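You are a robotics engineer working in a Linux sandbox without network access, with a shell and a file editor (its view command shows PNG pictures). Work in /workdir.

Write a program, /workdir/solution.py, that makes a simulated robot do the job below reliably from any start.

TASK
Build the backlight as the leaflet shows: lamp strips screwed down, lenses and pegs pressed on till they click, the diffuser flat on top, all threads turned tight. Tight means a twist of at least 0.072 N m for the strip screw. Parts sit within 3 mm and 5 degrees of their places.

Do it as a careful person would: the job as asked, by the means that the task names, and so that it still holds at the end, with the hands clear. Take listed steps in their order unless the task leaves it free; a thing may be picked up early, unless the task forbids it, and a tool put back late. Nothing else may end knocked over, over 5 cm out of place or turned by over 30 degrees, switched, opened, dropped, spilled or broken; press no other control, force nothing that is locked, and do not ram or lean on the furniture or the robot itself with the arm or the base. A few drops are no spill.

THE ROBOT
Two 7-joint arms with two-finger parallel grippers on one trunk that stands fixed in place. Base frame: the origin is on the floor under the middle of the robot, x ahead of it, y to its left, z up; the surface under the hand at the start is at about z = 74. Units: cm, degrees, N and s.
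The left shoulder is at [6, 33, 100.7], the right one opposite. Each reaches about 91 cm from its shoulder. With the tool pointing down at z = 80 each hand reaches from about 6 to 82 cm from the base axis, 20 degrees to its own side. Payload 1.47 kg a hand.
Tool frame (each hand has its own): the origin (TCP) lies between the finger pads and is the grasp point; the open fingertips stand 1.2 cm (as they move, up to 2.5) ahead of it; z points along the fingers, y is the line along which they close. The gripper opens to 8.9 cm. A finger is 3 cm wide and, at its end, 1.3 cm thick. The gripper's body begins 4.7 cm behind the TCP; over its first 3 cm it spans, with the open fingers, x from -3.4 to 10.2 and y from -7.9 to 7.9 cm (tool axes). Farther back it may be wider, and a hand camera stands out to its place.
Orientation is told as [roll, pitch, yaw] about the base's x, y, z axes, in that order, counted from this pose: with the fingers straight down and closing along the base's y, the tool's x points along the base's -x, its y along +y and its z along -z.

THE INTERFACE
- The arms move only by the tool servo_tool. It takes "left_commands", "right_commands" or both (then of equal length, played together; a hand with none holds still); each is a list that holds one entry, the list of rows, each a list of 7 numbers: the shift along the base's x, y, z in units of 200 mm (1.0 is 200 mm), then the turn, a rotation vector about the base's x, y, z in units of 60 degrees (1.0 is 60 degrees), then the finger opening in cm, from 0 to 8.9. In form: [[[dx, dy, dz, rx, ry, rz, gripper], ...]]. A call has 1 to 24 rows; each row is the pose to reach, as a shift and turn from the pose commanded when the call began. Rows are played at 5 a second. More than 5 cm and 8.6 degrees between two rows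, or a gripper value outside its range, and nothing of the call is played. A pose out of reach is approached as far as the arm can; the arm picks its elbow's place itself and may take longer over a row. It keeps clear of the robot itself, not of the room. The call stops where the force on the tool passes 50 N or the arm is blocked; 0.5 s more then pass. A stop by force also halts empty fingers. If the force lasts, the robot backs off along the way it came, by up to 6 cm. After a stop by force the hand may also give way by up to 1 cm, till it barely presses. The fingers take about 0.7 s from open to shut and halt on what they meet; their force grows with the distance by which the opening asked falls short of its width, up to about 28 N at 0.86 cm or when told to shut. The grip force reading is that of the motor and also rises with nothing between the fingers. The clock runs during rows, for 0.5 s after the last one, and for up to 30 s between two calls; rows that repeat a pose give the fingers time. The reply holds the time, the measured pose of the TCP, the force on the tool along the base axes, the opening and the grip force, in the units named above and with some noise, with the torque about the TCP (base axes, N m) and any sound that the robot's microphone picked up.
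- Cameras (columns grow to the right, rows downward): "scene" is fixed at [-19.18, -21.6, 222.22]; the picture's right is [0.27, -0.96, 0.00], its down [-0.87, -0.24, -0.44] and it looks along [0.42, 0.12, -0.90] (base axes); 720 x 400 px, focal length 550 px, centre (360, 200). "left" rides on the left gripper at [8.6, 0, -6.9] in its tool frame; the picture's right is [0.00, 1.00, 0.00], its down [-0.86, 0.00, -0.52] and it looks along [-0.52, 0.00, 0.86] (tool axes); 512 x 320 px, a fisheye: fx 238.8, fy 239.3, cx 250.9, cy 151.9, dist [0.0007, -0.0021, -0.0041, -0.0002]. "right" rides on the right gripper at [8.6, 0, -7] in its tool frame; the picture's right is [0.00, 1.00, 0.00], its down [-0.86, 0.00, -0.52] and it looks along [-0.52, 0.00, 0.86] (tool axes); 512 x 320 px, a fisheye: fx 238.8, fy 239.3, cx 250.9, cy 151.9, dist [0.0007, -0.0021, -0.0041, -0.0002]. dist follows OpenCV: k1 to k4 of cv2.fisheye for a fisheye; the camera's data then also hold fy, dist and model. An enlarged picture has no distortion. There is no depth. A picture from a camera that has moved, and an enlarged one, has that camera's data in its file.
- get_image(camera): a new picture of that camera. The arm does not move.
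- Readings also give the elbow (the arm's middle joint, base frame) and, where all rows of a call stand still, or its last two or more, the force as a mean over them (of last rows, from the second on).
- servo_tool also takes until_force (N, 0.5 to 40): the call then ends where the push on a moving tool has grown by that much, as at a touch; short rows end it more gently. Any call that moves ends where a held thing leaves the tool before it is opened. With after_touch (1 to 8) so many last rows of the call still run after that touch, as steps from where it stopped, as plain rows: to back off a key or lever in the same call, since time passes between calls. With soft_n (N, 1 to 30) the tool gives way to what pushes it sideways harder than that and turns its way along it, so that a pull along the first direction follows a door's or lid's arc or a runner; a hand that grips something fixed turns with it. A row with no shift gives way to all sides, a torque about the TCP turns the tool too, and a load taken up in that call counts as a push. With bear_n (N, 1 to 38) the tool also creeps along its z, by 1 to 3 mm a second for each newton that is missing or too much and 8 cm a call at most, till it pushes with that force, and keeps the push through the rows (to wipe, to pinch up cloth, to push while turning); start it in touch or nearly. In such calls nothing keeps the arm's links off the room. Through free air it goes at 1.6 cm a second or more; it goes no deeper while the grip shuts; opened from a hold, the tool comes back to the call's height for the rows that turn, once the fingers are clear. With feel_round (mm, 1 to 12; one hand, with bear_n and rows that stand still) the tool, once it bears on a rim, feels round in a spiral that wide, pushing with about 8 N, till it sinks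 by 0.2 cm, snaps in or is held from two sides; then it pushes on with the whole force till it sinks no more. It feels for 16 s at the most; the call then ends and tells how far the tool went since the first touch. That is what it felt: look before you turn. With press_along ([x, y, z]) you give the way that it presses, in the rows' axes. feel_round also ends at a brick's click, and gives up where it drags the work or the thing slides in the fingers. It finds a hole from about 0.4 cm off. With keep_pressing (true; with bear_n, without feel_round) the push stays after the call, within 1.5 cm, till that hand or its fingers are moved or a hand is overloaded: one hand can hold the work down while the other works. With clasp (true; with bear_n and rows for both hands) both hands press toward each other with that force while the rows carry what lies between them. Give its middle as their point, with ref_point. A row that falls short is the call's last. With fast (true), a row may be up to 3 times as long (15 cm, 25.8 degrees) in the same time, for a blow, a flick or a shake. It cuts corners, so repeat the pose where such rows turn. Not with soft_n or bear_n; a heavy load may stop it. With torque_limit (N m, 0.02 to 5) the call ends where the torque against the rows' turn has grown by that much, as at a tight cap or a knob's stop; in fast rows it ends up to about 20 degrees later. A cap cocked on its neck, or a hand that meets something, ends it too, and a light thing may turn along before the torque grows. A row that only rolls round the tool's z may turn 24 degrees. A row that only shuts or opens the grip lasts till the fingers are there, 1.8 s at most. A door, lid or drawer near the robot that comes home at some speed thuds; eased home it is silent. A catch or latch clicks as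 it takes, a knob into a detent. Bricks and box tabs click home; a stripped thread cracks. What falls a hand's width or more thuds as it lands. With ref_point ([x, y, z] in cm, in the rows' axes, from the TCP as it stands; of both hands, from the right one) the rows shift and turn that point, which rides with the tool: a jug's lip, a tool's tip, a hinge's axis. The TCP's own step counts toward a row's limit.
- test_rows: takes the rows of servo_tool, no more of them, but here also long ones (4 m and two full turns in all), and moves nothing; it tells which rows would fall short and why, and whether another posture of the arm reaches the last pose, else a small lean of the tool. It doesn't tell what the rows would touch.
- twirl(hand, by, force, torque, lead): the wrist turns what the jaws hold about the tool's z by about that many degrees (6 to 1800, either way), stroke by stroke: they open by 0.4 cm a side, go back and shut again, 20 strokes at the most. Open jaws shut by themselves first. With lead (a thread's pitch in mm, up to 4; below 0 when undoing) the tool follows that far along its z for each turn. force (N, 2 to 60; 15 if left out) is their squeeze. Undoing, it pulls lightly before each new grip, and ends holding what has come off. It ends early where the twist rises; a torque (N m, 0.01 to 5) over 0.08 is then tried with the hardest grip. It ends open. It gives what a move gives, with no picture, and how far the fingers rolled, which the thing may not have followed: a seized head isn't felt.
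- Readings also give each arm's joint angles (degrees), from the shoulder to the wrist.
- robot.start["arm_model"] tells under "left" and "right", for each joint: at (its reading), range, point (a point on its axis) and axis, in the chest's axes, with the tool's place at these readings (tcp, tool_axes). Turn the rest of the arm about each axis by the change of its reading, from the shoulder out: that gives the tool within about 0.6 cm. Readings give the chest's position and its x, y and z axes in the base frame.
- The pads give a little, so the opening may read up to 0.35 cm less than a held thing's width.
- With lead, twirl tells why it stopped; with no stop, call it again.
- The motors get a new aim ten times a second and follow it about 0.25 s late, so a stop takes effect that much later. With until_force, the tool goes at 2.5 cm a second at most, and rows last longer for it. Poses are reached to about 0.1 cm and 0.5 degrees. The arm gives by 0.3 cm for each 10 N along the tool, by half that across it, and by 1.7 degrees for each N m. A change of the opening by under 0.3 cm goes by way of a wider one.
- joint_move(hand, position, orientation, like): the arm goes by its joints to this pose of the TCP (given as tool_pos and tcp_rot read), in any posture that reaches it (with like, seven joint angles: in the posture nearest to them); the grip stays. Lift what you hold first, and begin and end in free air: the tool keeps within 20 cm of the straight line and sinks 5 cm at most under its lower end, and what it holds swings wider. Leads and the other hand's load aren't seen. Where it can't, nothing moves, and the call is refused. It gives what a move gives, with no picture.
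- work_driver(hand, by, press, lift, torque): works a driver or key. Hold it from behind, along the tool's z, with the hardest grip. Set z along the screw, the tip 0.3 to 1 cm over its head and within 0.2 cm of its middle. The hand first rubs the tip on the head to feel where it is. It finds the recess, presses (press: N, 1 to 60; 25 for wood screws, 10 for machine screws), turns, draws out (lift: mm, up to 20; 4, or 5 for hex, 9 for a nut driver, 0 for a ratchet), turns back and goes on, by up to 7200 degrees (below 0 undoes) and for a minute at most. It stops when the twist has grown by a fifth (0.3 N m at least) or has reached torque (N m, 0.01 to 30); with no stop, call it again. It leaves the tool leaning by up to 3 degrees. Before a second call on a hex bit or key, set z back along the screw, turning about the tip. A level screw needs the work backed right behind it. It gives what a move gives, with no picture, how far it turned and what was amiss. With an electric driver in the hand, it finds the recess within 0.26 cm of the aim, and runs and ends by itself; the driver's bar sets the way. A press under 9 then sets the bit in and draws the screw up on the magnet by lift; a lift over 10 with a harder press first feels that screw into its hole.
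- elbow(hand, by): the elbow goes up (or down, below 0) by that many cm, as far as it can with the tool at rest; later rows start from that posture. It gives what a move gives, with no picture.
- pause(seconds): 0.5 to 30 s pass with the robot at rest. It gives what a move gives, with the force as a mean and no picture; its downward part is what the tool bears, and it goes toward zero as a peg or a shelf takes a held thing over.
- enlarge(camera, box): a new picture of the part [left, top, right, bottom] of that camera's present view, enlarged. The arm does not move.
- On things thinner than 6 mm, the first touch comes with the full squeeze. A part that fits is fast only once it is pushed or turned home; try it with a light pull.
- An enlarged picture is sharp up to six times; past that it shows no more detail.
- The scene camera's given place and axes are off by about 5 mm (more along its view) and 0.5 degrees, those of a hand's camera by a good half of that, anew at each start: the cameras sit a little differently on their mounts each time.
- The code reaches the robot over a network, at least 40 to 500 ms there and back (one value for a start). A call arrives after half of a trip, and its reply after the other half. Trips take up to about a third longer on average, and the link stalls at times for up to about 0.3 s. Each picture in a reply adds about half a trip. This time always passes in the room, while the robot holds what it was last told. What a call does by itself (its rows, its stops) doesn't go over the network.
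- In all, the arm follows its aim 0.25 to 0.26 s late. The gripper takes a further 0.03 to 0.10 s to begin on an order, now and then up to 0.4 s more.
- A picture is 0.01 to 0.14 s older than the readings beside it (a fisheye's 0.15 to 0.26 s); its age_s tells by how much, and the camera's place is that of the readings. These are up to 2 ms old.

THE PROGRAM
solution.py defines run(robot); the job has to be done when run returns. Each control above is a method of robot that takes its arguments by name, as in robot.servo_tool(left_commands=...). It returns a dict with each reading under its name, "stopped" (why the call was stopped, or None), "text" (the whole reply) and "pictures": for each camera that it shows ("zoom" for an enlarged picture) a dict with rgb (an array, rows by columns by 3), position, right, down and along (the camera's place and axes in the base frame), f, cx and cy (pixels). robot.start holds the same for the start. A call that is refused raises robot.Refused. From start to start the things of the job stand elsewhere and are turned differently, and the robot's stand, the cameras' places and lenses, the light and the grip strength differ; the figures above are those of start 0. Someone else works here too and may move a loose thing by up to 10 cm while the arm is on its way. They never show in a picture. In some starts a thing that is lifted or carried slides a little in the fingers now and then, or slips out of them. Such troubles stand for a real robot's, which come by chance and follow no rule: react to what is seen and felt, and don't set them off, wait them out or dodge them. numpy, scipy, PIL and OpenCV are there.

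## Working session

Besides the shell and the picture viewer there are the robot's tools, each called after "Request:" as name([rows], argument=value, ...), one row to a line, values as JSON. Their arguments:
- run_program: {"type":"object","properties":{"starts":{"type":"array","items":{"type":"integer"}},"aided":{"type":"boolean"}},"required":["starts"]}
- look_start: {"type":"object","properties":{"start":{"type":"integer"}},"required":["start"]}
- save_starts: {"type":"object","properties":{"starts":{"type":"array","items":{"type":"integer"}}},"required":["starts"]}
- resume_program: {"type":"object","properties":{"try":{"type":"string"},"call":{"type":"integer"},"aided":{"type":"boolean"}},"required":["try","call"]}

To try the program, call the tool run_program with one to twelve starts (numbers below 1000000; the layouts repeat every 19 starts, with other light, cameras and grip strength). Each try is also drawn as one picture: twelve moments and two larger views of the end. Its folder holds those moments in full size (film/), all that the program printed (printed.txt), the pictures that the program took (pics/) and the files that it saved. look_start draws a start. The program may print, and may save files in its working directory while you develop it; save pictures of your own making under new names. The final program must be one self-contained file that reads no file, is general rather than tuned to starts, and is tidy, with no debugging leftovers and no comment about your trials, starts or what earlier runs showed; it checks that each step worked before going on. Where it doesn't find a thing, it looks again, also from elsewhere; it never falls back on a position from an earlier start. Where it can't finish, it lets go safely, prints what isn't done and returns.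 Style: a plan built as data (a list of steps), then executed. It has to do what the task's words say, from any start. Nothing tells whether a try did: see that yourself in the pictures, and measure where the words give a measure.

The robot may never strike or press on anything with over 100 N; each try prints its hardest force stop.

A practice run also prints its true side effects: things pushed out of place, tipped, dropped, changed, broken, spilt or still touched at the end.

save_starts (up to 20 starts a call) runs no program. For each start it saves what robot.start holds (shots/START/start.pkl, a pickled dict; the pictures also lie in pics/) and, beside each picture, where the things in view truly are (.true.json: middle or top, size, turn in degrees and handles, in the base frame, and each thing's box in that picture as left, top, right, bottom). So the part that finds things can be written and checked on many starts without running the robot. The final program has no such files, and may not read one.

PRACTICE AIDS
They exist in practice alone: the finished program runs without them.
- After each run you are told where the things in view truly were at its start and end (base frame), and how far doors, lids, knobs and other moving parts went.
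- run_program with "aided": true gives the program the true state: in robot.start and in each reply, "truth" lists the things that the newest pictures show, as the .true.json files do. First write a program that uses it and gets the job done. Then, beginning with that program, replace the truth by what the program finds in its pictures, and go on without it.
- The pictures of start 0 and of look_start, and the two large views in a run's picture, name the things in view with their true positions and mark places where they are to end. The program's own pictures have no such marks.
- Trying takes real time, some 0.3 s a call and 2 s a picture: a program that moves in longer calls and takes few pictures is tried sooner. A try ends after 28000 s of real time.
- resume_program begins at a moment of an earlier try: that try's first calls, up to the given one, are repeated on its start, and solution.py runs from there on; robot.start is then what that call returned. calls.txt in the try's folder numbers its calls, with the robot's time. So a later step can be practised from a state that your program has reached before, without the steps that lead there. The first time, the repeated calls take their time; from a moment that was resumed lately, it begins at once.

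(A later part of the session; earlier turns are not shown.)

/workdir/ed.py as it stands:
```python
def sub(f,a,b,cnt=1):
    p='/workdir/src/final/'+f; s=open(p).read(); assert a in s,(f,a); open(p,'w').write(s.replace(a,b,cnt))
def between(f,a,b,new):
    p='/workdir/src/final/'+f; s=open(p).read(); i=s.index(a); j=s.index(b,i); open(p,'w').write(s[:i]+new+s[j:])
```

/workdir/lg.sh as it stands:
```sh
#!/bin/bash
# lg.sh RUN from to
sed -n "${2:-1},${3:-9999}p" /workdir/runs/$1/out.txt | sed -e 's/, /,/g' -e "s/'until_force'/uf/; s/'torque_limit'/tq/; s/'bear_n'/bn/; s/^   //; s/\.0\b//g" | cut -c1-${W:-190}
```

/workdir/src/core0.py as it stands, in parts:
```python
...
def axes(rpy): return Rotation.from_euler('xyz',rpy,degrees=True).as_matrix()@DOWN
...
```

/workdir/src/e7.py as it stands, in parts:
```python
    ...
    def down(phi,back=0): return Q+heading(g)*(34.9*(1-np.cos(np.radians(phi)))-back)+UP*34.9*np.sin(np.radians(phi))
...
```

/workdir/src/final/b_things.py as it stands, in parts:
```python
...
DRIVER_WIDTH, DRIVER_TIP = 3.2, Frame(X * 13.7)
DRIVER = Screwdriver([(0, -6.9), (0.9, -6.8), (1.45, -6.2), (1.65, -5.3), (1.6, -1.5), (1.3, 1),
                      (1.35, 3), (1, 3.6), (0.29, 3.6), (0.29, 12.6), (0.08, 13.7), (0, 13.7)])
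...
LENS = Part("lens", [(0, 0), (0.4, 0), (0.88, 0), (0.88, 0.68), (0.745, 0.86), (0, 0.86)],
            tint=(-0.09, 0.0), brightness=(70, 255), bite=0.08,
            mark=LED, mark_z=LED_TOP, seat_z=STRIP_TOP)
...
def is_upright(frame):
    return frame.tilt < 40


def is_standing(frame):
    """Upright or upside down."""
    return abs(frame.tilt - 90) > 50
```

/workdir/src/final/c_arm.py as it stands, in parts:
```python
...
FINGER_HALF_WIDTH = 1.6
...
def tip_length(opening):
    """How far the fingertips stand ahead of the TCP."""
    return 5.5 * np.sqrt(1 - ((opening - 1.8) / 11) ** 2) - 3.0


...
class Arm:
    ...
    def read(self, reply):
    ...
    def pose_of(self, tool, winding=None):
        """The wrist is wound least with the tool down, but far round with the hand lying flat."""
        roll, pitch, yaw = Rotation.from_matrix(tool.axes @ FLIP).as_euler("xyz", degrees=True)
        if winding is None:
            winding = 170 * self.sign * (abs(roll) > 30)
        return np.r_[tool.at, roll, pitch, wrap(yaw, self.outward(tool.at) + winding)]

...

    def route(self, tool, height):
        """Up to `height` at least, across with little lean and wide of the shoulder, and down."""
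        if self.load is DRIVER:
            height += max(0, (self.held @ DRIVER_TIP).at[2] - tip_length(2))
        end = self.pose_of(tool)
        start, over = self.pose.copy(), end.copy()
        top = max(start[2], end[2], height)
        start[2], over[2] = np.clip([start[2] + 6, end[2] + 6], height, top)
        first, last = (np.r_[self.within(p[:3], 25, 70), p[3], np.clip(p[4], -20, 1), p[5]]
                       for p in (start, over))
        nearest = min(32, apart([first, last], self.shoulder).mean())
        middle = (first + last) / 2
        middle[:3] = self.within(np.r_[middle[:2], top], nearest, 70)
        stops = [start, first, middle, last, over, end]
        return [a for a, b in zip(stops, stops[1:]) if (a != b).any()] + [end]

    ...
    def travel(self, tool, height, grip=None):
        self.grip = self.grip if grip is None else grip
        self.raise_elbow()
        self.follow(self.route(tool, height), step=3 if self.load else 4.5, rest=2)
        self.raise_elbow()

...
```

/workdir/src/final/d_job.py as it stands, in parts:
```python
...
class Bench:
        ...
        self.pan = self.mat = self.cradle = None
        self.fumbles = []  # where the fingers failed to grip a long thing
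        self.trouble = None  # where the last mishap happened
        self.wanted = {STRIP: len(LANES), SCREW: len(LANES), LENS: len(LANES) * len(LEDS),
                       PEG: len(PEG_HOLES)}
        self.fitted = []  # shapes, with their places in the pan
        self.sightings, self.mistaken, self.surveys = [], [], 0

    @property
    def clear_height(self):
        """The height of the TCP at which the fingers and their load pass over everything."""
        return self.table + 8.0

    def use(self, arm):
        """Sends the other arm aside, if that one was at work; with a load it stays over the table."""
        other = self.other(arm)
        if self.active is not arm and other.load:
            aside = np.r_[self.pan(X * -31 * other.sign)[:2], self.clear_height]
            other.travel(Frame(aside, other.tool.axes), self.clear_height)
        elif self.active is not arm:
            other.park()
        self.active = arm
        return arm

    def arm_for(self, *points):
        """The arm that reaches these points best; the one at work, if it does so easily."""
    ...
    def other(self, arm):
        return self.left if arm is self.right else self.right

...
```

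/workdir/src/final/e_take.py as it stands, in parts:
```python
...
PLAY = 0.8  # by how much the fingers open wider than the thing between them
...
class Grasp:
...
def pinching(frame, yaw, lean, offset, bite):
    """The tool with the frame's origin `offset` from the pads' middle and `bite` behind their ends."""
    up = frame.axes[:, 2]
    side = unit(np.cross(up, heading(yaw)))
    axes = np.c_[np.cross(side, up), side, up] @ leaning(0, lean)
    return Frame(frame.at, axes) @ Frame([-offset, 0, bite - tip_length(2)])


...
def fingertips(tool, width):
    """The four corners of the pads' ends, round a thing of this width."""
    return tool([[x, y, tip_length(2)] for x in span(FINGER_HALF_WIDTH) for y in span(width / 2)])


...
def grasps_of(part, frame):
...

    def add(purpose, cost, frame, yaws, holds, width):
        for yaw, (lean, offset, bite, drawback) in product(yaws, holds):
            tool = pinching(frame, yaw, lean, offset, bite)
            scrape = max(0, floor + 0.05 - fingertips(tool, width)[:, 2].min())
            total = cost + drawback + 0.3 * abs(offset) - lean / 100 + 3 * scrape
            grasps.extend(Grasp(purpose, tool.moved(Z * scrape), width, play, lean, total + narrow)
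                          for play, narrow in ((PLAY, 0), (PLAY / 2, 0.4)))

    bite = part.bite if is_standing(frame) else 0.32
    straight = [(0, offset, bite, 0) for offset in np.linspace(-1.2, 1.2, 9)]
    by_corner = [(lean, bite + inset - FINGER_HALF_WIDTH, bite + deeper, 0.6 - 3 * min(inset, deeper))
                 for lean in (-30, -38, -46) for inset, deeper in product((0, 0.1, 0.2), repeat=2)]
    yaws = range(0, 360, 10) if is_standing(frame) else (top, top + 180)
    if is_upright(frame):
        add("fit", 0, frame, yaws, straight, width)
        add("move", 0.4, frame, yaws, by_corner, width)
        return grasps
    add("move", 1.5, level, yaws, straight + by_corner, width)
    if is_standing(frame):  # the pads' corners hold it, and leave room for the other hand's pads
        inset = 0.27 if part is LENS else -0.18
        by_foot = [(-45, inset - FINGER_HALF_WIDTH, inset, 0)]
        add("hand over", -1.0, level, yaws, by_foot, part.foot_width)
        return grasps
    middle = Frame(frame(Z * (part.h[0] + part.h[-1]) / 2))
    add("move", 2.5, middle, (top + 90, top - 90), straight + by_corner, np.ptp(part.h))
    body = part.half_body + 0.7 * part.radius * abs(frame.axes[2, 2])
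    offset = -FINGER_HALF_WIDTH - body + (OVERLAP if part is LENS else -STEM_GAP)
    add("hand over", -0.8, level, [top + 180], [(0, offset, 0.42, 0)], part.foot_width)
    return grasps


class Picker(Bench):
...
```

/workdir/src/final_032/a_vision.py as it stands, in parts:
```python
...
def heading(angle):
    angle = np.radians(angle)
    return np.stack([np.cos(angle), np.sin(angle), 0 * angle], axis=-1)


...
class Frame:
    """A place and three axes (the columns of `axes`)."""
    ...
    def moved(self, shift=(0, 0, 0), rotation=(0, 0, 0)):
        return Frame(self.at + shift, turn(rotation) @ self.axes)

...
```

View /workdir/v.png

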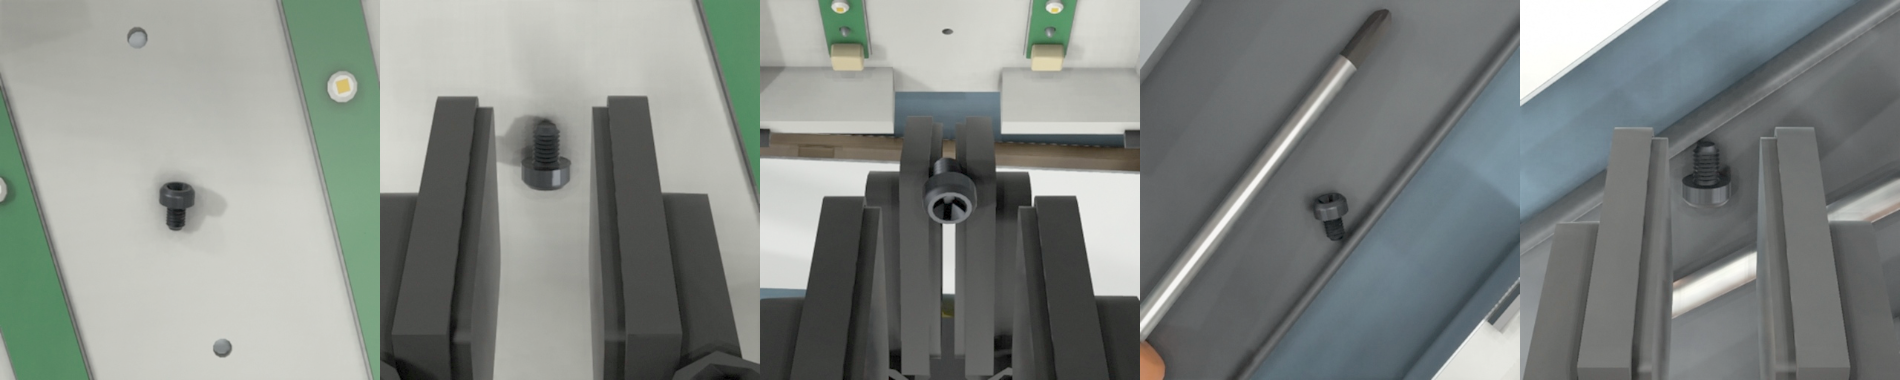

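```bash
cd /workdir; for s in 16 10 9; do echo == $s; grep -E "^X screw|stroke|== " runs/033_start$s/out.txt | cut -c1-150 | tail -n +4; done; n=$(grep -n "did not click" runs/035_start13/out.txt | sed -n 1p | cut -d: -f1); W=170 ./lg.sh 035_start13 $((n-22)) $((n+22)) | grep -vE "settled|uf: 4\}|fits \[|^sight|elbow|seen (lens|peg)| true |^scan" | sed 's/stops so far.*//'
```

```text
== 16
== spin a screw down (4.5,)
   > r twirl [48.44, -20.73, 77.76, 0.7, -0.5, -124.8] F [-0.3, -0.2, 0.9] w 1.52  fingers rolled: 1220.0 strokes: 8
X screw [([48.5, -20.8, 75.0], 58.0, 0, 74.5)]
== turn a screw tight (4.5,)
   stroke 132.2 twist 0.06 [-0.17, 4.68, 0.66] [-0.1, 0.1, 6.8] [0.03, -0.16, 0.02]
X screw [([48.5, -20.8, 75.0], -74.0, 0, 74.5)]
X screw [([48.5, -20.8, 75.0], -68.0, 0, 74.5)]
   stroke 131.98 twist 0.04 [-0.06, 4.7, 0.36] [-0.2, -1.0, 7.7] [-0.14, 0.14, 0.01]
X screw [([48.5, -20.8, 75.0], -135.0, 0, 74.5)]
X screw [([48.5, -20.8, 75.0], -130.0, 0, 74.5)]
   stroke 132.0 twist 0.03 [-0.1, 4.69, 0.63] [0.3, 0.2, 7.0] [-0.19, -0.05, 0.02]
X screw [([48.5, -20.8, 75.0], 99.0, 0, 74.4)]
X screw [([48.5, -20.8, 75.0], 104.0, 0, 74.4)]
   stroke 131.82 twist 0.05 [-0.14, 4.62, 0.59] [-0.6, -1.1, 8.1] [-0.1, 0.05, 0.03]
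X screw [([48.5, -20.8, 75.0], -26.0, 0, 74.4)]
X screw [([48.5, -20.8, 75.0], -21.0, 0, 74.4)]
   stroke 132.11 twist 0.02 [0.01, 4.65, 0.35] [-0.9, -0.7, 6.4] [-0.03, -0.02, -0.01]
X screw [([48.5, -20.8, 74.9], -59.0, 0, 74.4)]
X screw [([48.5, -20.8, 74.9], -59.0, 0, 74.4)]
   stroke 131.72 twist 0.01 [-0.32, 4.69, 0.61] [-1.2, 0.3, 7.1] [0.11, -0.03, -0.01]
X screw [([48.5, -20.8, 74.9], -66.0, 0, 74.4)]
X screw [([48.5, -20.8, 74.9], -66.0, 0, 74.4)]
   stroke 78.79 twist 0.0 [-0.02, 4.92, 0.29] [0.1, 0.1, -0.1] [0.02, -0.02, -0.02]
X screw [([48.5, -20.8, 74.9], -76.0, 0, 74.4)]
X screw [([48.5, -20.8, 74.9], -76.0, 0, 74.4)]
   stroke 85.09 twist 0.02 [-0.01, 4.76, 0.29] [-0.1, 0.1, 0.0] [-0.03, 0.01, -0.01]
X screw [([48.5, -20.8, 74.9], -82.0, 0, 74.4)]
X screw [([48.5, -20.8, 74.9], -82.0, 0, 74.4)]
   stroke 131.78 twist 0.0 [0.03, 4.53, 0.38] [-0.2, 0.2, 4.4] [-0.04, 0.03, 0.0]
X screw [([48.5, -20.8, 74.9], -83.0, 0, 74.4)]
X screw [([48.5, -20.8, 74.9], -82.0, 0, 74.4)]
   stroke 91.0 twist 0.0 [0.02, 4.71, 0.32] [-0.2, 0.0, 0.0] [-0.01, -0.02, -0.01]
X screw [([48.5, -20.8, 74.9], -90.0, 0, 74.4)]
X screw [([48.5, -20.8, 74.9], -90.0, 0, 74.4)]
== turn a screw tight (4.5,)
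   stroke 7.81 twist 0.01 [-0.07, 4.55, 0.3] [0.6, 1.3, -1.0] [0.15, -0.15, 0.02]
X screw [([48.5, -20.8, 74.9], -95.0, 0, 74.4)]
X screw [([48.5, -20.8, 74.9], -95.0, 0, 74.4)]
   stroke 103.08 twist 0.01 [0.04, 4.71, 0.28] [-0.5, -0.1, 0.3] [0.0, 0.01, -0.01]
X screw [([48.5, -20.8, 74.9], -101.0, 0, 74.4)]
X screw [([48.5, -20.8, 74.9], -101.0, 0, 74.4)]
   stroke 18.85 twist 0.04 [-0.06, 4.57, 0.27] [-0.2, 0.6, 0.1] [0.04, 0.0, -0.03]
X screw [([48.5, -20.8, 74.9], -105.0, 0, 74.4)]
X screw [([48.5, -20.8, 74.9], -105.0, 0, 74.4)]
   stroke 23.18 twist 0.05 [-0.16, 4.61, 0.32] [-0.3, -0.1, -0.2] [0.01, 0.01, 0.04]
X screw [([48.5, -20.8, 74.9], -111.0, 0, 74.4)]
X screw [([48.5, -20.8, 74.9], -111.0, 0, 74.4)]
   stroke 132.11 twist 0.04 [-0.19, 4.8, 0.59] [0.3, 0.6, 4.2] [0.11, -0.04, 0.0]
X screw [([48.5, -20.8, 74.9], -111.0, 0, 74.4)]
X screw [([48.5, -20.8, 74.9], -111.0, 0, 74.4)]
   stroke 29.25 twist 0.03 [-0.21, 4.71, 0.27] [0.6, 1.0, 0.1] [0.03, -0.03, -0.02]
X screw [([48.5, -20.8, 74.9], -117.0, 0, 74.4)]
X screw [([48.5, -20.8, 74.9], -117.0, 0, 74.4)]
   stroke 34.98 twist 0.01 [-0.14, 4.77, 0.26] [0.1, 0.7, -0.1] [0.05, 0.02, -0.01]
X screw [([48.5, -20.8, 74.9], -123.0, 0, 74.4)]
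X screw [([48.5, -20.8, 74.9], -123.0, 0, 74.4)]
   stroke 40.9 twist 0.0 [-0.13, 4.8, 0.26] [-0.7, -0.5, 0.6] [0.02, 0.01, 0.0]
X screw [([48.5, -20.8, 74.9], -128.0, 0, 74.4)]
X screw [([48.5, -20.8, 74.9], -128.0, 0, 74.4)]
   stroke 46.31 twist 0.03 [-0.13, 4.73, 0.27] [0.2, -0.6, 0.5] [-0.04, 0.02, 0.03]
X screw [([48.5, -20.8, 74.9], -133.0, 0, 74.4)]
X screw [([48.5, -20.8, 74.9], -133.0, 0, 74.4)]
   stroke 50.93 twist 0.02 [-0.07, 4.67, 0.28] [0.4, 0.3, 0.3] [-0.02, 0.05, 0.02]
X screw [([48.5, -20.8, 74.9], -137.0, 0, 74.4)]
X screw [([48.5, -20.8, 74.9], -137.0, 0, 74.4)]
== turn a screw tight (4.5,)
   stroke 47.08 twist 0.06 [-0.13, 4.71, 0.28] [-0.3, -0.8, 0.9] [-0.05, 0.03, 0.02]
X screw [([48.5, -20.8, 74.9], -137.0, 0, 74.4)]
X screw [([48.5, -20.8, 74.9], -137.0, 0, 74.4)]
   stroke 132.06 twist 0.04 [-0.33, 4.82, 0.57] [0.4, -0.4, 6.1] [0.01, -0.02, 0.04]
X screw [([48.5, -20.8, 74.9], -136.0, 0, 74.4)]
X screw [([48.5, -20.8, 74.9], -136.0, 0, 74.4)]
   stroke 53.26 twist 0.02 [-0.18, 4.88, 0.3] [0.1, 0.4, -0.3] [-0.02, -0.03, 0.02]
X screw [([48.5, -20.8, 74.9], -139.0, 0, 74.4)]
X screw [([48.5, -20.8, 74.9], -139.0, 0, 74.4)]
   stroke 57.32 twist 0.0 [0.03, 4.83, 0.31] [-0.5, -0.1, 0.3] [0.0, 0.02, 0.0]
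X screw [([48.5, -20.8, 74.9], -143.0, 0, 74.4)]
X screw [([48.5, -20.8, 74.9], -143.0, 0, 74.4)]
   stroke 60.97 twist 0.02 [0.09, 4.75, 0.28] [-0.5, -0.8, 0.4] [0.06, 0.0, 0.0]
X screw [([48.5, -20.8, 74.9], -146.0, 0, 74.4)]
X screw [([48.5, -20.8, 74.9], -146.0, 0, 74.4)]
   stroke 64.96 twist 0.03 [-0.04, 4.73, 0.27] [0.2, 0.7, 0.0] [0.11, 0.04, 0.03]
X screw [([48.5, -20.8, 74.9], -149.0, 0, 74.4)]
X screw [([48.5, -20.8, 74.9], -149.0, 0, 74.4)]
   stroke 131.65 twist 0.01 [-0.36, 4.8, 0.58] [-0.1, -0.5, 7.5] [-0.01, 0.03, 0.03]
X screw [([48.5, -20.8, 74.9], -149.0, 0, 74.4)]
X screw [([48.5, -20.8, 74.9], -149.0, 0, 74.4)]
   stroke 132.04 twist 0.05 [-0.18, 4.91, 0.55] [1.1, 1.2, 5.8] [0.08, -0.07, 0.03]
X screw [([48.5, -20.8, 74.9], -149.0, 0, 74.4)]
X screw [([48.5, -20.8, 74.9], -149.0, 0, 74.4)]
   stroke 68.08 twist 0.04 [0.03, 4.82, 0.28] [-0.3, 1.1, 0.1] [0.03, 0.02, -0.02]
X screw [([48.5, -20.8, 74.9], -152.0, 0, 74.4)]
X screw [([48.5, -20.8, 74.9], -152.0, 0, 74.4)]
== 10
== spin a screw down (4.5,)
   > r twirl [42.52, -25.08, 77.73, 0.5, 0.2, -138.5] F [0.4, -0.3, -1.1] w 1.46  fingers rolled: 1230.0 strokes: 8
X screw [([42.5, -25.1, 75.0], -20.0, 0, 74.5)]
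== turn a screw tight (4.5,)
   stroke 131.89 twist 0.02 [-0.09, 4.76, 0.65] [-0.6, -1.0, 8.1] [-0.2, 0.05, 0.0]
X screw [([42.5, -25.1, 75.0], -112.0, 0, 74.5)]
X screw [([42.5, -25.1, 75.0], -107.0, 0, 74.5)]
   stroke 131.45 twist 0.03 [0.17, 4.61, 0.62] [0.4, -0.7, 7.0] [-0.25, 0.11, 0.0]
X screw [([42.5, -25.1, 75.0], 123.0, 0, 74.5)]
X screw [([42.5, -25.1, 75.0], 128.0, 0, 74.5)]
   stroke 132.17 twist 0.08 [0.01, 4.62, 0.6] [0.4, -1.0, 6.1] [-0.21, 0.02, 0.05]
X screw [([42.5, -25.1, 75.0], -3.0, 0, 74.4)]
X screw [([42.5, -25.1, 75.0], 2.0, 0, 74.4)]
   stroke 131.8 twist 0.03 [0.17, 4.66, 0.29] [-0.5, 0.0, 8.0] [-0.17, 0.11, 0.01]
X screw [([42.5, -25.1, 74.9], -130.0, 0, 74.4)]
X screw [([42.5, -25.1, 74.9], -125.0, 0, 74.4)]
   stroke 131.86 twist 0.01 [-0.08, 4.94, 0.59] [0.7, -0.8, 7.8] [-0.06, -0.03, -0.01]
X screw [([42.5, -25.1, 74.9], -141.0, 0, 74.4)]
X screw [([42.5, -25.1, 74.9], -141.0, 0, 74.4)]
   stroke 60.28 twist 0.04 [0.0, 4.72, 0.28] [-0.9, 0.1, -0.6] [0.03, -0.01, 0.04]
X screw [([42.5, -25.1, 74.9], -151.0, 0, 74.4)]
X screw [([42.5, -25.1, 74.9], -151.0, 0, 74.4)]
   stroke 66.66 twist 0.02 [-0.06, 4.6, 0.29] [-0.2, 0.3, 0.3] [-0.01, 0.0, 0.03]
X screw [([42.5, -25.1, 74.9], -158.0, 0, 74.4)]
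X screw [([42.5, -25.1, 74.9], -158.0, 0, 74.4)]
   stroke 132.1 twist 0.0 [0.0, 4.6, 0.37] [-0.9, -1.0, 7.4] [-0.1, 0.12, -0.01]
X screw [([42.6, -25.1, 74.9], -158.0, 0, 74.4)]
X screw [([42.5, -25.1, 74.9], -158.0, 0, 74.4)]
   stroke 72.54 twist 0.02 [0.08, 4.84, 0.27] [0.3, 0.3, -0.2] [-0.02, -0.03, -0.01]
X screw [([42.6, -25.1, 74.9], -165.0, 0, 74.4)]
X screw [([42.6, -25.1, 74.9], -165.0, 0, 74.4)]
   stroke 132.1 twist 0.0 [-0.1, 4.87, 0.55] [-0.7, 0.4, 8.4] [0.01, 0.01, -0.01]
X screw [([42.6, -25.1, 74.9], -165.0, 0, 74.4)]
X screw [([42.6, -25.1, 74.9], -165.0, 0, 74.4)]
== turn a screw tight (4.5,)
   stroke 132.18 twist 0.0 [-0.0, 4.64, 0.38] [-0.8, -0.5, 6.0] [-0.14, 0.06, -0.01]
X screw [([42.6, -25.1, 74.9], -165.0, 0, 74.4)]
X screw [([42.6, -25.1, 74.9], -165.0, 0, 74.4)]
   stroke 79.64 twist 0.01 [0.17, 4.84, 0.31] [0.1, -0.2, 0.6] [-0.04, 0.01, 0.01]
X screw [([42.6, -25.1, 74.9], -170.0, 0, 74.4)]
X screw [([42.6, -25.1, 74.9], -170.0, 0, 74.4)]
   stroke 132.13 twist 0.03 [-0.1, 4.87, 0.61] [0.1, 0.9, 7.6] [0.1, -0.08, 0.03]
X screw [([42.6, -25.1, 74.9], -170.0, 0, 74.4)]
X screw [([42.6, -25.1, 74.9], -170.0, 0, 74.4)]
   stroke 84.95 twist 0.01 [0.13, 4.77, 0.3] [0.0, -0.5, -0.4] [0.01, 0.0, -0.01]
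X screw [([42.6, -25.1, 74.9], -174.0, 0, 74.4)]
X screw [([42.6, -25.1, 74.9], -174.0, 0, 74.4)]
   stroke 89.09 twist 0.0 [0.1, 4.78, 0.28] [0.7, -0.1, -1.1] [-0.02, 0.01, 0.01]
X screw [([42.6, -25.1, 74.9], -178.0, 0, 74.4)]
X screw [([42.6, -25.1, 74.9], -178.0, 0, 74.4)]
   stroke 2.53 twist 0.01 [0.05, 4.39, 0.29] [-0.2, 0.2, -0.2] [0.03, -0.03, -0.03]
X screw [([42.6, -25.1, 74.9], 178.0, 0, 74.4)]
X screw [([42.6, -25.1, 74.9], 178.0, 0, 74.4)]
   stroke 6.65 twist 0.01 [0.0, 4.5, 0.26] [0.3, -0.2, 0.1] [0.0, 0.0, 0.03]
X screw [([42.6, -25.1, 74.9], 173.0, 0, 74.4)]
X screw [([42.6, -25.1, 74.9], 173.0, 0, 74.4)]
   stroke 132.36 twist 0.03 [0.09, 4.59, 0.39] [-0.3, 0.1, 6.6] [-0.07, 0.06, 0.01]
X screw [([42.6, -25.1, 74.9], 173.0, 0, 74.4)]
X screw [([42.6, -25.1, 74.9], 173.0, 0, 74.4)]
   stroke 11.86 twist 0.04 [-0.11, 4.69, 0.24] [1.1, 0.3, -0.6] [0.0, -0.05, -0.02]
X screw [([42.6, -25.1, 74.9], 169.0, 0, 74.4)]
X screw [([42.6, -25.1, 74.9], 169.0, 0, 74.4)]
   stroke 15.2 twist 0.02 [-0.07, 4.63, 0.27] [-0.4, -0.5, 0.5] [0.13, 0.1, -0.03]
X screw [([42.6, -25.1, 74.9], 164.0, 0, 74.4)]
X screw [([42.6, -25.1, 74.9], 164.0, 0, 74.4)]
== turn a screw tight (4.5,)
   stroke 131.94 twist 0.0 [-0.19, 4.76, 0.6] [0.8, 0.0, 6.5] [-0.1, 0.02, -0.03]
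X screw [([42.6, -25.1, 74.9], 164.0, 0, 74.4)]
X screw [([42.6, -25.1, 74.9], 164.0, 0, 74.4)]
   stroke 131.9 twist 0.05 [-0.1, 4.86, 0.6] [-0.1, 0.4, 8.5] [-0.07, 0.01, -0.04]
X screw [([42.6, -25.1, 74.9], 164.0, 0, 74.4)]
X screw [([42.6, -25.1, 74.9], 164.0, 0, 74.4)]
   stroke 131.85 twist 0.01 [-0.07, 4.84, 0.61] [-0.6, 0.2, 7.7] [0.06, 0.05, -0.01]
X screw [([42.6, -25.1, 74.9], 164.0, 0, 74.4)]
X screw [([42.6, -25.1, 74.9], 164.0, 0, 74.4)]
   stroke 18.08 twist 0.0 [-0.1, 4.61, 0.27] [0.0, 0.5, 0.0] [0.1, -0.07, 0.01]
X screw [([42.6, -25.1, 74.9], 161.0, 0, 74.4)]
X screw [([42.6, -25.1, 74.9], 161.0, 0, 74.4)]
   stroke 132.02 twist 0.03 [-0.11, 4.77, 0.58] [1.0, 0.4, 7.6] [0.06, -0.08, 0.03]
X screw [([42.6, -25.1, 74.9], 161.0, 0, 74.4)]
X screw [([42.6, -25.1, 74.9], 161.0, 0, 74.4)]
   stroke 23.46 twist 0.0 [-0.02, 4.66, 0.3] [0.5, 0.6, 0.2] [0.05, -0.03, 0.03]
X screw [([42.6, -25.1, 74.9], 158.0, 0, 74.4)]
X screw [([42.6, -25.1, 74.9], 158.0, 0, 74.4)]
   stroke 27.15 twist 0.01 [-0.01, 4.64, 0.28] [-0.2, 0.5, -0.4] [0.0, -0.01, -0.01]
X screw [([42.6, -25.1, 74.9], 154.0, 0, 74.4)]
X screw [([42.6, -25.1, 74.9], 154.0, 0, 74.4)]
   stroke 132.04 twist 0.05 [-0.2, 4.88, 0.59] [-0.6, 0.3, 8.8] [0.03, -0.01, -0.03]
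X screw [([42.6, -25.1, 74.9], 154.0, 0, 74.4)]
X screw [([42.6, -25.1, 74.9], 154.0, 0, 74.4)]
   stroke 31.04 twist 0.01 [-0.09, 4.76, 0.33] [0.4, 0.7, 0.4] [0.0, -0.08, 0.01]
X screw [([42.6, -25.1, 74.9], 149.0, 0, 74.4)]
X screw [([42.6, -25.1, 74.9], 149.0, 0, 74.4)]
   stroke 36.25 twist 0.01 [-0.13, 4.76, 0.26] [0.3, -1.5, -0.9] [-0.02, 0.01, 0.01]
X screw [([42.6, -25.1, 74.9], 144.0, 0, 74.4)]
X screw [([42.6, -25.1, 74.9], 144.0, 0, 74.4)]
== 9
== spin a screw down (4.5,)
   > r twirl [50.88, -15.2, 77.77, -0.7, -0.7, -189.8] F [-0.6, -0.8, 0.6] w 1.42  fingers rolled: 921.0 strokes: 8
X screw [([50.8, -15.2, 75.1], -34.0, 0, 74.6)]
== turn a screw tight (4.5,)
   stroke 132.34 twist 0.01 [0.23, 4.59, 0.42] [-0.9, -0.5, 7.9] [-0.25, 0.18, 0.0]
X screw [([50.8, -15.2, 75.1], -130.0, 0, 74.6)]
X screw [([50.8, -15.2, 75.1], -125.0, 0, 74.6)]
   stroke 131.73 twist 0.02 [0.13, 4.48, 0.47] [0.1, -0.8, 7.0] [-0.13, 0.11, 0.02]
X screw [([50.8, -15.2, 75.1], 141.0, 0, 74.5)]
X screw [([50.8, -15.2, 75.1], 145.0, 0, 74.5)]
   stroke 131.72 twist 0.01 [0.03, 4.56, 0.44] [-0.9, -1.3, 7.2] [-0.16, 0.0, -0.01]
X screw [([50.8, -15.2, 75.1], 51.0, 0, 74.5)]
X screw [([50.8, -15.2, 75.1], 56.0, 0, 74.5)]
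   stroke 132.14 twist 0.01 [0.04, 4.54, 0.37] [-1.0, -0.7, 8.1] [-0.12, 0.09, 0.0]
X screw [([50.8, -15.2, 75.0], -39.0, 0, 74.5)]
X screw [([50.8, -15.2, 75.0], -34.0, 0, 74.5)]
   stroke 132.25 twist 0.02 [0.1, 4.47, 0.36] [-0.6, -0.3, 8.8] [-0.16, 0.14, 0.0]
X screw [([50.8, -15.2, 75.0], -130.0, 0, 74.5)]
X screw [([50.8, -15.2, 75.0], -124.0, 0, 74.5)]
   stroke 131.87 twist 0.02 [0.19, 4.59, 0.35] [-1.7, -1.0, 8.0] [-0.2, 0.2, -0.01]
X screw [([50.8, -15.2, 75.0], 141.0, 0, 74.5)]
X screw [([50.8, -15.2, 75.0], 145.0, 0, 74.5)]
   stroke 131.96 twist 0.05 [0.11, 4.61, 0.31] [-0.3, -0.2, 6.5] [-0.07, 0.11, 0.05]
X screw [([50.8, -15.2, 75.0], 50.0, 0, 74.4)]
X screw [([50.8, -15.2, 75.0], 55.0, 0, 74.4)]
   stroke 132.15 twist 0.02 [0.2, 4.5, 0.55] [-0.9, -0.8, 6.1] [-0.21, 0.13, -0.02]
X screw [([50.8, -15.2, 75.0], -74.0, 0, 74.4)]
X screw [([50.8, -15.2, 75.0], -70.0, 0, 74.4)]
   stroke 131.86 twist 0.03 [0.01, 4.56, 0.27] [-1.8, -1.3, 7.8] [-0.37, 0.19, 0.03]
X screw [([50.8, -15.2, 74.9], -129.0, 0, 74.4)]
X screw [([50.8, -15.2, 74.9], -124.0, 0, 74.4)]
   stroke 81.33 twist 0.0 [0.03, 4.81, 0.26] [0.8, 0.5, 0.2] [-0.05, 0.0, 0.0]
X screw [([50.8, -15.2, 74.9], -161.0, 0, 74.4)]
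X screw [([50.8, -15.2, 74.9], -161.0, 0, 74.4)]
== turn a screw tight (4.5,)
   stroke 85.98 twist 0.04 [0.03, 4.7, 0.32] [0.0, 0.2, 0.1] [-0.07, 0.0, 0.04]
X screw [([50.8, -15.2, 74.9], -169.0, 0, 74.4)]
X screw [([50.8, -15.2, 74.9], -169.0, 0, 74.4)]
   stroke 7.58 twist 0.01 [-0.09, 4.41, 0.32] [-0.7, 0.8, -0.6] [0.11, 0.0, 0.01]
X screw [([50.8, -15.2, 74.9], -178.0, 0, 74.4)]
X screw [([50.8, -15.2, 74.9], -178.0, 0, 74.4)]
   stroke 11.38 twist 0.04 [-0.02, 4.42, 0.28] [0.6, -0.2, -0.2] [-0.02, -0.01, 0.03]
X screw [([50.8, -15.2, 74.9], 176.0, 0, 74.4)]
X screw [([50.8, -15.2, 74.9], 176.0, 0, 74.4)]
   stroke 17.37 twist 0.0 [-0.07, 4.5, 0.27] [0.2, 1.2, -0.2] [0.0, 0.01, 0.0]
X screw [([50.8, -15.2, 74.9], 169.0, 0, 74.4)]
X screw [([50.8, -15.2, 74.9], 169.0, 0, 74.4)]
   stroke 24.23 twist 0.02 [-0.17, 4.58, 0.31] [-0.2, 0.1, -0.2] [0.0, -0.06, 0.0]
X screw [([50.8, -15.2, 74.9], 163.0, 0, 74.4)]
X screw [([50.8, -15.2, 74.9], 164.0, 0, 74.4)]
   stroke 30.43 twist 0.01 [-0.12, 4.56, 0.29] [0.6, -0.5, 0.5] [0.02, -0.02, 0.02]
X screw [([50.8, -15.2, 74.9], 159.0, 0, 74.4)]
X screw [([50.8, -15.2, 74.9], 159.0, 0, 74.4)]
   stroke 34.03 twist 0.04 [-0.28, 4.68, 0.29] [-0.3, 0.2, -0.1] [0.04, -0.02, 0.02]
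X screw [([50.8, -15.2, 74.9], 155.0, 0, 74.4)]
X screw [([50.8, -15.2, 74.9], 155.0, 0, 74.4)]
   stroke 38.87 twist 0.04 [-0.27, 4.78, 0.28] [0.2, 0.3, -1.3] [-0.03, 0.01, 0.01]
X screw [([50.8, -15.2, 74.9], 152.0, 0, 74.4)]
X screw [([50.8, -15.2, 74.9], 152.0, 0, 74.4)]
   stroke 41.74 twist 0.0 [-0.28, 4.63, 0.49] [-0.2, 0.6, 0.5] [0.04, -0.04, -0.02]
X screw [([50.8, -15.2, 74.9], 147.0, 0, 74.4)]
X screw [([50.8, -15.2, 74.9], 147.0, 0, 74.4)]
   stroke 46.92 twist 0.04 [-0.24, 4.81, 0.27] [0.6, -0.6, 0.1] [0.0, 0.09, 0.03]
X screw [([50.8, -15.2, 74.9], 142.0, 0, 74.4)]
X screw [([50.8, -15.2, 74.9], 142.0, 0, 74.4)]
== turn a screw tight (4.5,)
   stroke 50.97 twist 0.01 [-0.05, 4.67, 0.27] [-0.1, 0.1, 0.7] [0.06, -0.04, -0.01]
X screw [([50.8, -15.2, 74.9], 140.0, 0, 74.4)]
X screw [([50.8, -15.2, 74.9], 140.0, 0, 74.4)]
   stroke 54.06 twist 0.04 [-0.08, 4.84, 0.26] [-0.9, -0.2, 0.6] [0.04, -0.02, -0.03]
X screw [([50.8, -15.2, 74.9], 135.0, 0, 74.4)]
X screw [([50.8, -15.2, 74.9], 135.0, 0, 74.4)]
   stroke 59.6 twist 0.02 [-0.11, 4.81, 0.25] [-1.1, 0.0, -0.3] [0.05, -0.03, -0.01]
X screw [([50.8, -15.2, 74.9], 131.0, 0, 74.4)]
X screw [([50.8, -15.2, 74.9], 131.0, 0, 74.4)]
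   stroke 63.82 twist 0.01 [0.05, 4.72, 0.29] [0.7, -0.3, -0.4] [0.04, -0.03, -0.01]
X screw [([50.8, -15.2, 74.9], 126.0, 0, 74.4)]
X screw [([50.8, -15.2, 74.9], 126.0, 0, 74.4)]
   stroke 68.23 twist 0.01 [-0.02, 4.78, 0.26] [-0.5, 0.6, -0.1] [0.08, 0.05, 0.01]
X screw [([50.8, -15.2, 74.9], 123.0, 0, 74.4)]
X screw [([50.8, -15.2, 74.9], 123.0, 0, 74.4)]
   stroke 72.13 twist 0.04 [-0.03, 4.54, 0.29] [-0.1, 0.8, -0.6] [0.06, 0.07, 0.01]
X screw [([50.8, -15.2, 74.9], 119.0, 0, 74.4)]
X screw [([50.8, -15.2, 74.9], 119.0, 0, 74.4)]
   stroke 75.63 twist 0.04 [0.04, 4.74, 0.26] [-0.3, -0.6, 0.4] [0.01, 0.05, -0.02]
X screw [([50.8, -15.2, 74.9], 115.0, 0, 74.4)]
X screw [([50.8, -15.2, 74.9], 115.0, 0, 74.4)]
   stroke 78.24 twist 0.04 [0.0, 4.79, 0.28] [0.0, -0.4, -0.6] [0.09, 0.01, -0.04]
X screw [([50.8, -15.2, 74.9], 114.0, 0, 74.4)]
X screw [([50.8, -15.2, 74.9], 114.0, 0, 74.4)]
   stroke 80.55 twist 0.03 [-0.1, 4.71, 0.28] [-1.3, 0.9, 0.3] [0.12, 0.01, -0.01]
X screw [([50.8, -15.2, 74.9], 112.0, 0, 74.4)]
X screw [([50.8, -15.2, 74.9], 112.0, 0, 74.4)]
   stroke 82.61 twist 0.03 [-0.02, 4.78, 0.28] [0.2, 0.8, -0.9] [0.03, 0.02, -0.04]
X screw [([50.8, -15.2, 74.9], 109.0, 0, 74.4)]
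X screw [([50.8, -15.2, 74.9], 109.0, 0, 74.4)]
hover lens [127,128] [0.97,0.91] [59.74,-21.32,74.37] y0 t0 d [-0.03,0.03,0] TRUE [59.8,-21.4] [74,74.9] 103 0
> r {uf: 3} [59.7,-21.23,76.83,-0.1,0.2,150.1] F [0.5,-0.2,-0.1] w 2.53  
grasp 1.77 1.76 [-0.01,-0,2.38]
> r {uf: 4.5} [59.85,-21.29,79.77,0.5,-0.1,149.6] F [-0.4,-0.5,0.5] w 1.77  
held lens [130] [0.13] [36.84,-30.31,79.41] y-61.3 t0 d [-0.08,0.02,0] TRUE [36.9,-30.4] [79,79.9] 41 1
> r {uf: 3} [36.94,-30.34,78.25,-0.3,-0.3,87.8] F [0.6,0,-0.8] w 1.77  
> r {uf: 3} [37.06,-30.32,77.89,0.3,0.1,87.8] F [-0.6,-0.5,-1] w 1.77 STOP 
touch [0.06,0,0.06]
> r {bn: 8} [37.11,-30.31,77.85,0.4,0.1,87.9] F [-3.6,0.5,8.7] w 1.77  
pressed [0.11,0.01,0.02]
> r {bn: 13} [37.11,-30.32,77.85,0.2,0,87.9] F [-3.9,-0.1,13.2] w 1.77  
pressed [0.11,0,0.02]
> r {bn: 14,'feel_round': 3} [37.36,-30.35,77.84,0.4,-0.1,87] F [-2.6,2.3,6.1] w 1.77  the right tool went since the first touch: [0.26,-0.03,0.01] 
pressed [0.36,-0.03,0.01]
!! MISHAP press a lens on it did not click
> r {uf: 5} [37.43,-30.53,80.66,0.1,0,87.9] F [0.3,-0.5,-0.2] w 1.77  
> r {uf: 3} [42.08,-12.1,78.96,0.2,0.2,30.2] F [0.6,0.1,0] w 1.77  
> r {uf: 2} [42.11,-12.03,77.66,0.2,0.2,30.2] F [-0.1,-0.4,1] w 1.77 STOP 
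locate PAN [131] [0.82] [41.92,-20.5,74.91] y-91.7 t0 TRUE [42.1,-20.5] [74,78] -91 0
== press a lens on ((10,-4.5),)
identify lens [137] [0.73] [41.81,-12.04,75.25] y0 t0 TRUE [42,-12.1] [74.9,75.8] -17 0
grasp right fit yaw 120 lean 0 at [0,0,2.42] play 0.8 cost 0 crowd 0 refused 0
hover lens [137,138] [0.76,0.74] [41.94,-11.98,75.25] y0 t0 d [0.13,0.06,0] TRUE [42,-12.1] [74.9,75.8] -17 0
> r {uf: 3} [41.94,-11.91,77.69,0.3,0.1,119.9] F [-0.8,0.7,-0.3] w 2.57  
grasp 1.8 1.76 [-0.05,0,2.43]
> r {uf: 4.5} [41.96,-12.04,80.64,-0.1,-0.2,119.9] F [0.2,-0.4,-0.1] w 1.8  
```

```bash
cd /workdir; grep -H "MISHAP" runs/0{2[5-9],3}*/out.txt | grep -E "lost|left the tool|slid" | sed 's/runs\///; s/\/out.txt:!! MISHAP//' | cut -c1-110 | awk '{$1=$1};1' | sort | uniq -c | sort -k2 | tail -40; grep -l "held plate" runs/*/out.txt | wc -l; grep -H "MISHAP.*diffuser" runs/*/out.txt | cut -c1-150 | tail
```

```text
      1 026_start12 lay a lamp strip on its pins the left hand lost what it held
      2 026_start7 start a screw the left hand lost what it held
      1 026_start8 lay a lamp strip on its pins the right hand lost what it held
      1 027_start12 press a lens on the left hand lost what it held
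      1 027_start3 start a screw the left hand lost what it held
      2 029_start13 lay a lamp strip on its pins the right hand lost what it held
      1 029_start14 press a lens on the right hand lost what it held
      1 031_start4 turn a screw tight the right hand lost what it held
      1 031_start6/out.txt:X MISHAP it has slid in the fingers
      1 031_start6/out.txt:X MISHAP the right hand lost what it held
      1 032_start16/out.txt:X MISHAP the screwdriver has slid in the fingers
      1 032_start4 turn a screw tight the right hand lost what it held
      1 032_start9 turn a screw tight the screwdriver has slid in the fingers
      1 033_start1 press a lens on the right hand lost what it held
      1 033_start16 turn a screw tight the screwdriver has slid in the fingers
      1 033_start18 start a screw by hand the right hand lost what it held
      2 033_start18 turn a screw tight the right hand lost what it held
      1 033_start4 turn a screw tight the right hand lost what it held
      1 033_start4 turn a screw tight the screwdriver has slid in the fingers
      2 035_start17 lay a lamp strip on its pins the right hand lost what it held
      1 035_start17 press a lens on the right hand lost what it held
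18
runs/022_start1/out.txt:!! MISHAP lay the diffuser on top the right hand lost what it held
runs/024_start13/out.txt:!! MISHAP seat the diffuser between the guides the left arm fell short
runs/024_start13/out.txt:!! MISHAP seat the diffuser between the guides the left arm fell short
runs/024_start13/out.txt:!! MISHAP seat the diffuser between the guides the left arm fell short
runs/024_start9/out.txt:!! MISHAP seat the diffuser between the guides it does not drop between the guides
runs/024_start9/out.txt:!! MISHAP seat the diffuser between the guides it does not drop between the guides
runs/024_start9/out.txt:!! MISHAP seat the diffuser between the guides it does not drop between the guides
```

```bash
cd /workdir; cp -r src/final src/final_035; python3 - <<'E'
exec(open('ed.py').read())
# 1. the load's length counts when an arm steps aside
sub('c_arm.py','''    def route(self, tool, height):
        """Up to `height` at least, across with little lean and wide of the shoulder, and down."""
        if self.load is DRIVER:
            height += max(0, (self.held @ DRIVER_TIP).at[2] - tip_length(2))
        end = self.pose_of(tool)
''','''    @property
    def overhang(self):
        """How far a held screwdriver stands out beyond the fingertips."""
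        return max(0, (self.held @ DRIVER_TIP).at[2] - tip_length(2)) if self.load is DRIVER else 0

    def route(self, tool, height):
        """Up to `height` at least, across with little lean and wide of the shoulder, and down."""
        height += self.overhang
        end = self.pose_of(tool)
''')
sub('d_job.py','''            aside = np.r_[self.pan(X * -31 * other.sign)[:2], self.clear_height]
            other.travel(Frame(aside, other.tool.axes), self.clear_height)
''','''            aside = np.r_[self.pan(X * -31 * other.sign)[:2], self.clear_height + other.overhang]
            other.travel(Frame(aside, other.tool.axes), self.clear_height)
''')
# 3. lying parts may be moved with the fingers closing any way
between('e_take.py','    def add(purpose','    bite = part.bite if','''    def add(purpose, cost, frame, yaws, holds, width, room=0):
        for yaw, (lean, offset, bite, drawback) in product(yaws, holds):
            tool = pinching(frame, yaw, lean, offset, bite)
            scrape = max(0, floor + 0.05 - fingertips(tool, width)[:, 2].min())
            tool = tool.moved(Z * scrape)
            total = cost + drawback + 0.3 * abs(offset) - lean / 100 + 3 * scrape
            grasps.extend(Grasp(purpose, tool, width, room + play, lean, total + narrow)
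                          for play, narrow in ((PLAY, 0), (PLAY / 2, 0.4)))

''')
between('e_take.py','    yaws = range(0, 360, 10) if','    body = part.half_body','''    yaws = range(0, 360, 10)
    if is_upright(frame):
        add("fit", 0, frame, yaws, straight, width)
        add("move", 0.4, frame, yaws, by_corner, width)
        return grasps
    if is_standing(frame):  # the pads' corners hold it, and leave room for the other hand's pads
        inset = 0.27 if part is LENS else -0.18
        by_foot = [(-45, inset - FINGER_HALF_WIDTH, inset, 0)]
        add("hand over", -1.0, level, yaws, by_foot, part.foot_width)
        add("move", 1.5, level, yaws, straight + by_corner, width)
        return grasps
    for yaw in top + np.arange(0, 360, 15):  # taken askew, it turns square to the pads
        side = heading(yaw + 90)
        along = side @ frame.axes[:, 2]
        ends = along * part.h + np.sqrt(max(0, 1 - along ** 2)) * np.outer([-1, 1], part.r)
        squared = width if 2 * part.radius * (1 - abs(along)) > abs(along) * np.ptp(part.h) / 2 else np.ptp(part.h)
        middle = level.moved(side * (ends.min() + ends.max()) / 2)
        add("move", 1.5 + abs(along) + abs(np.sin(np.radians(2 * (yaw - top)))), middle, [yaw], straight + by_corner, squared, max(0, round(np.ptp(ends) - squared, 1)))
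''')
E
sed -n '/^def grasps_of/,/^class Picker/p' src/final/e_take.py | tail -22
```

```text
        add("move", 0.4, frame, yaws, by_corner, width)
        return grasps
    if is_standing(frame):  # the pads' corners hold it, and leave room for the other hand's pads
        inset = 0.27 if part is LENS else -0.18
        by_foot = [(-45, inset - FINGER_HALF_WIDTH, inset, 0)]
        add("hand over", -1.0, level, yaws, by_foot, part.foot_width)
        add("move", 1.5, level, yaws, straight + by_corner, width)
        return grasps
    for yaw in top + np.arange(0, 360, 15):  # taken askew, it turns square to the pads
        side = heading(yaw + 90)
        along = side @ frame.axes[:, 2]
        ends = along * part.h + np.sqrt(max(0, 1 - along ** 2)) * np.outer([-1, 1], part.r)
        squared = width if 2 * part.radius * (1 - abs(along)) > abs(along) * np.ptp(part.h) / 2 else np.ptp(part.h)
        middle = level.moved(side * (ends.min() + ends.max()) / 2)
        add("move", 1.5 + abs(along) + abs(np.sin(np.radians(2 * (yaw - top)))), middle, [yaw], straight + by_corner, squared, max(0, round(np.ptp(ends) - squared, 1)))
    body = part.half_body + 0.7 * part.radius * abs(frame.axes[2, 2])
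    offset = -FINGER_HALF_WIDTH - body + (OVERLAP if part is LENS else -STEM_GAP)
    add("hand over", -0.8, level, [top + 180], [(0, offset, 0.42, 0)], part.foot_width)
    return grasps


class Picker(Bench):
```

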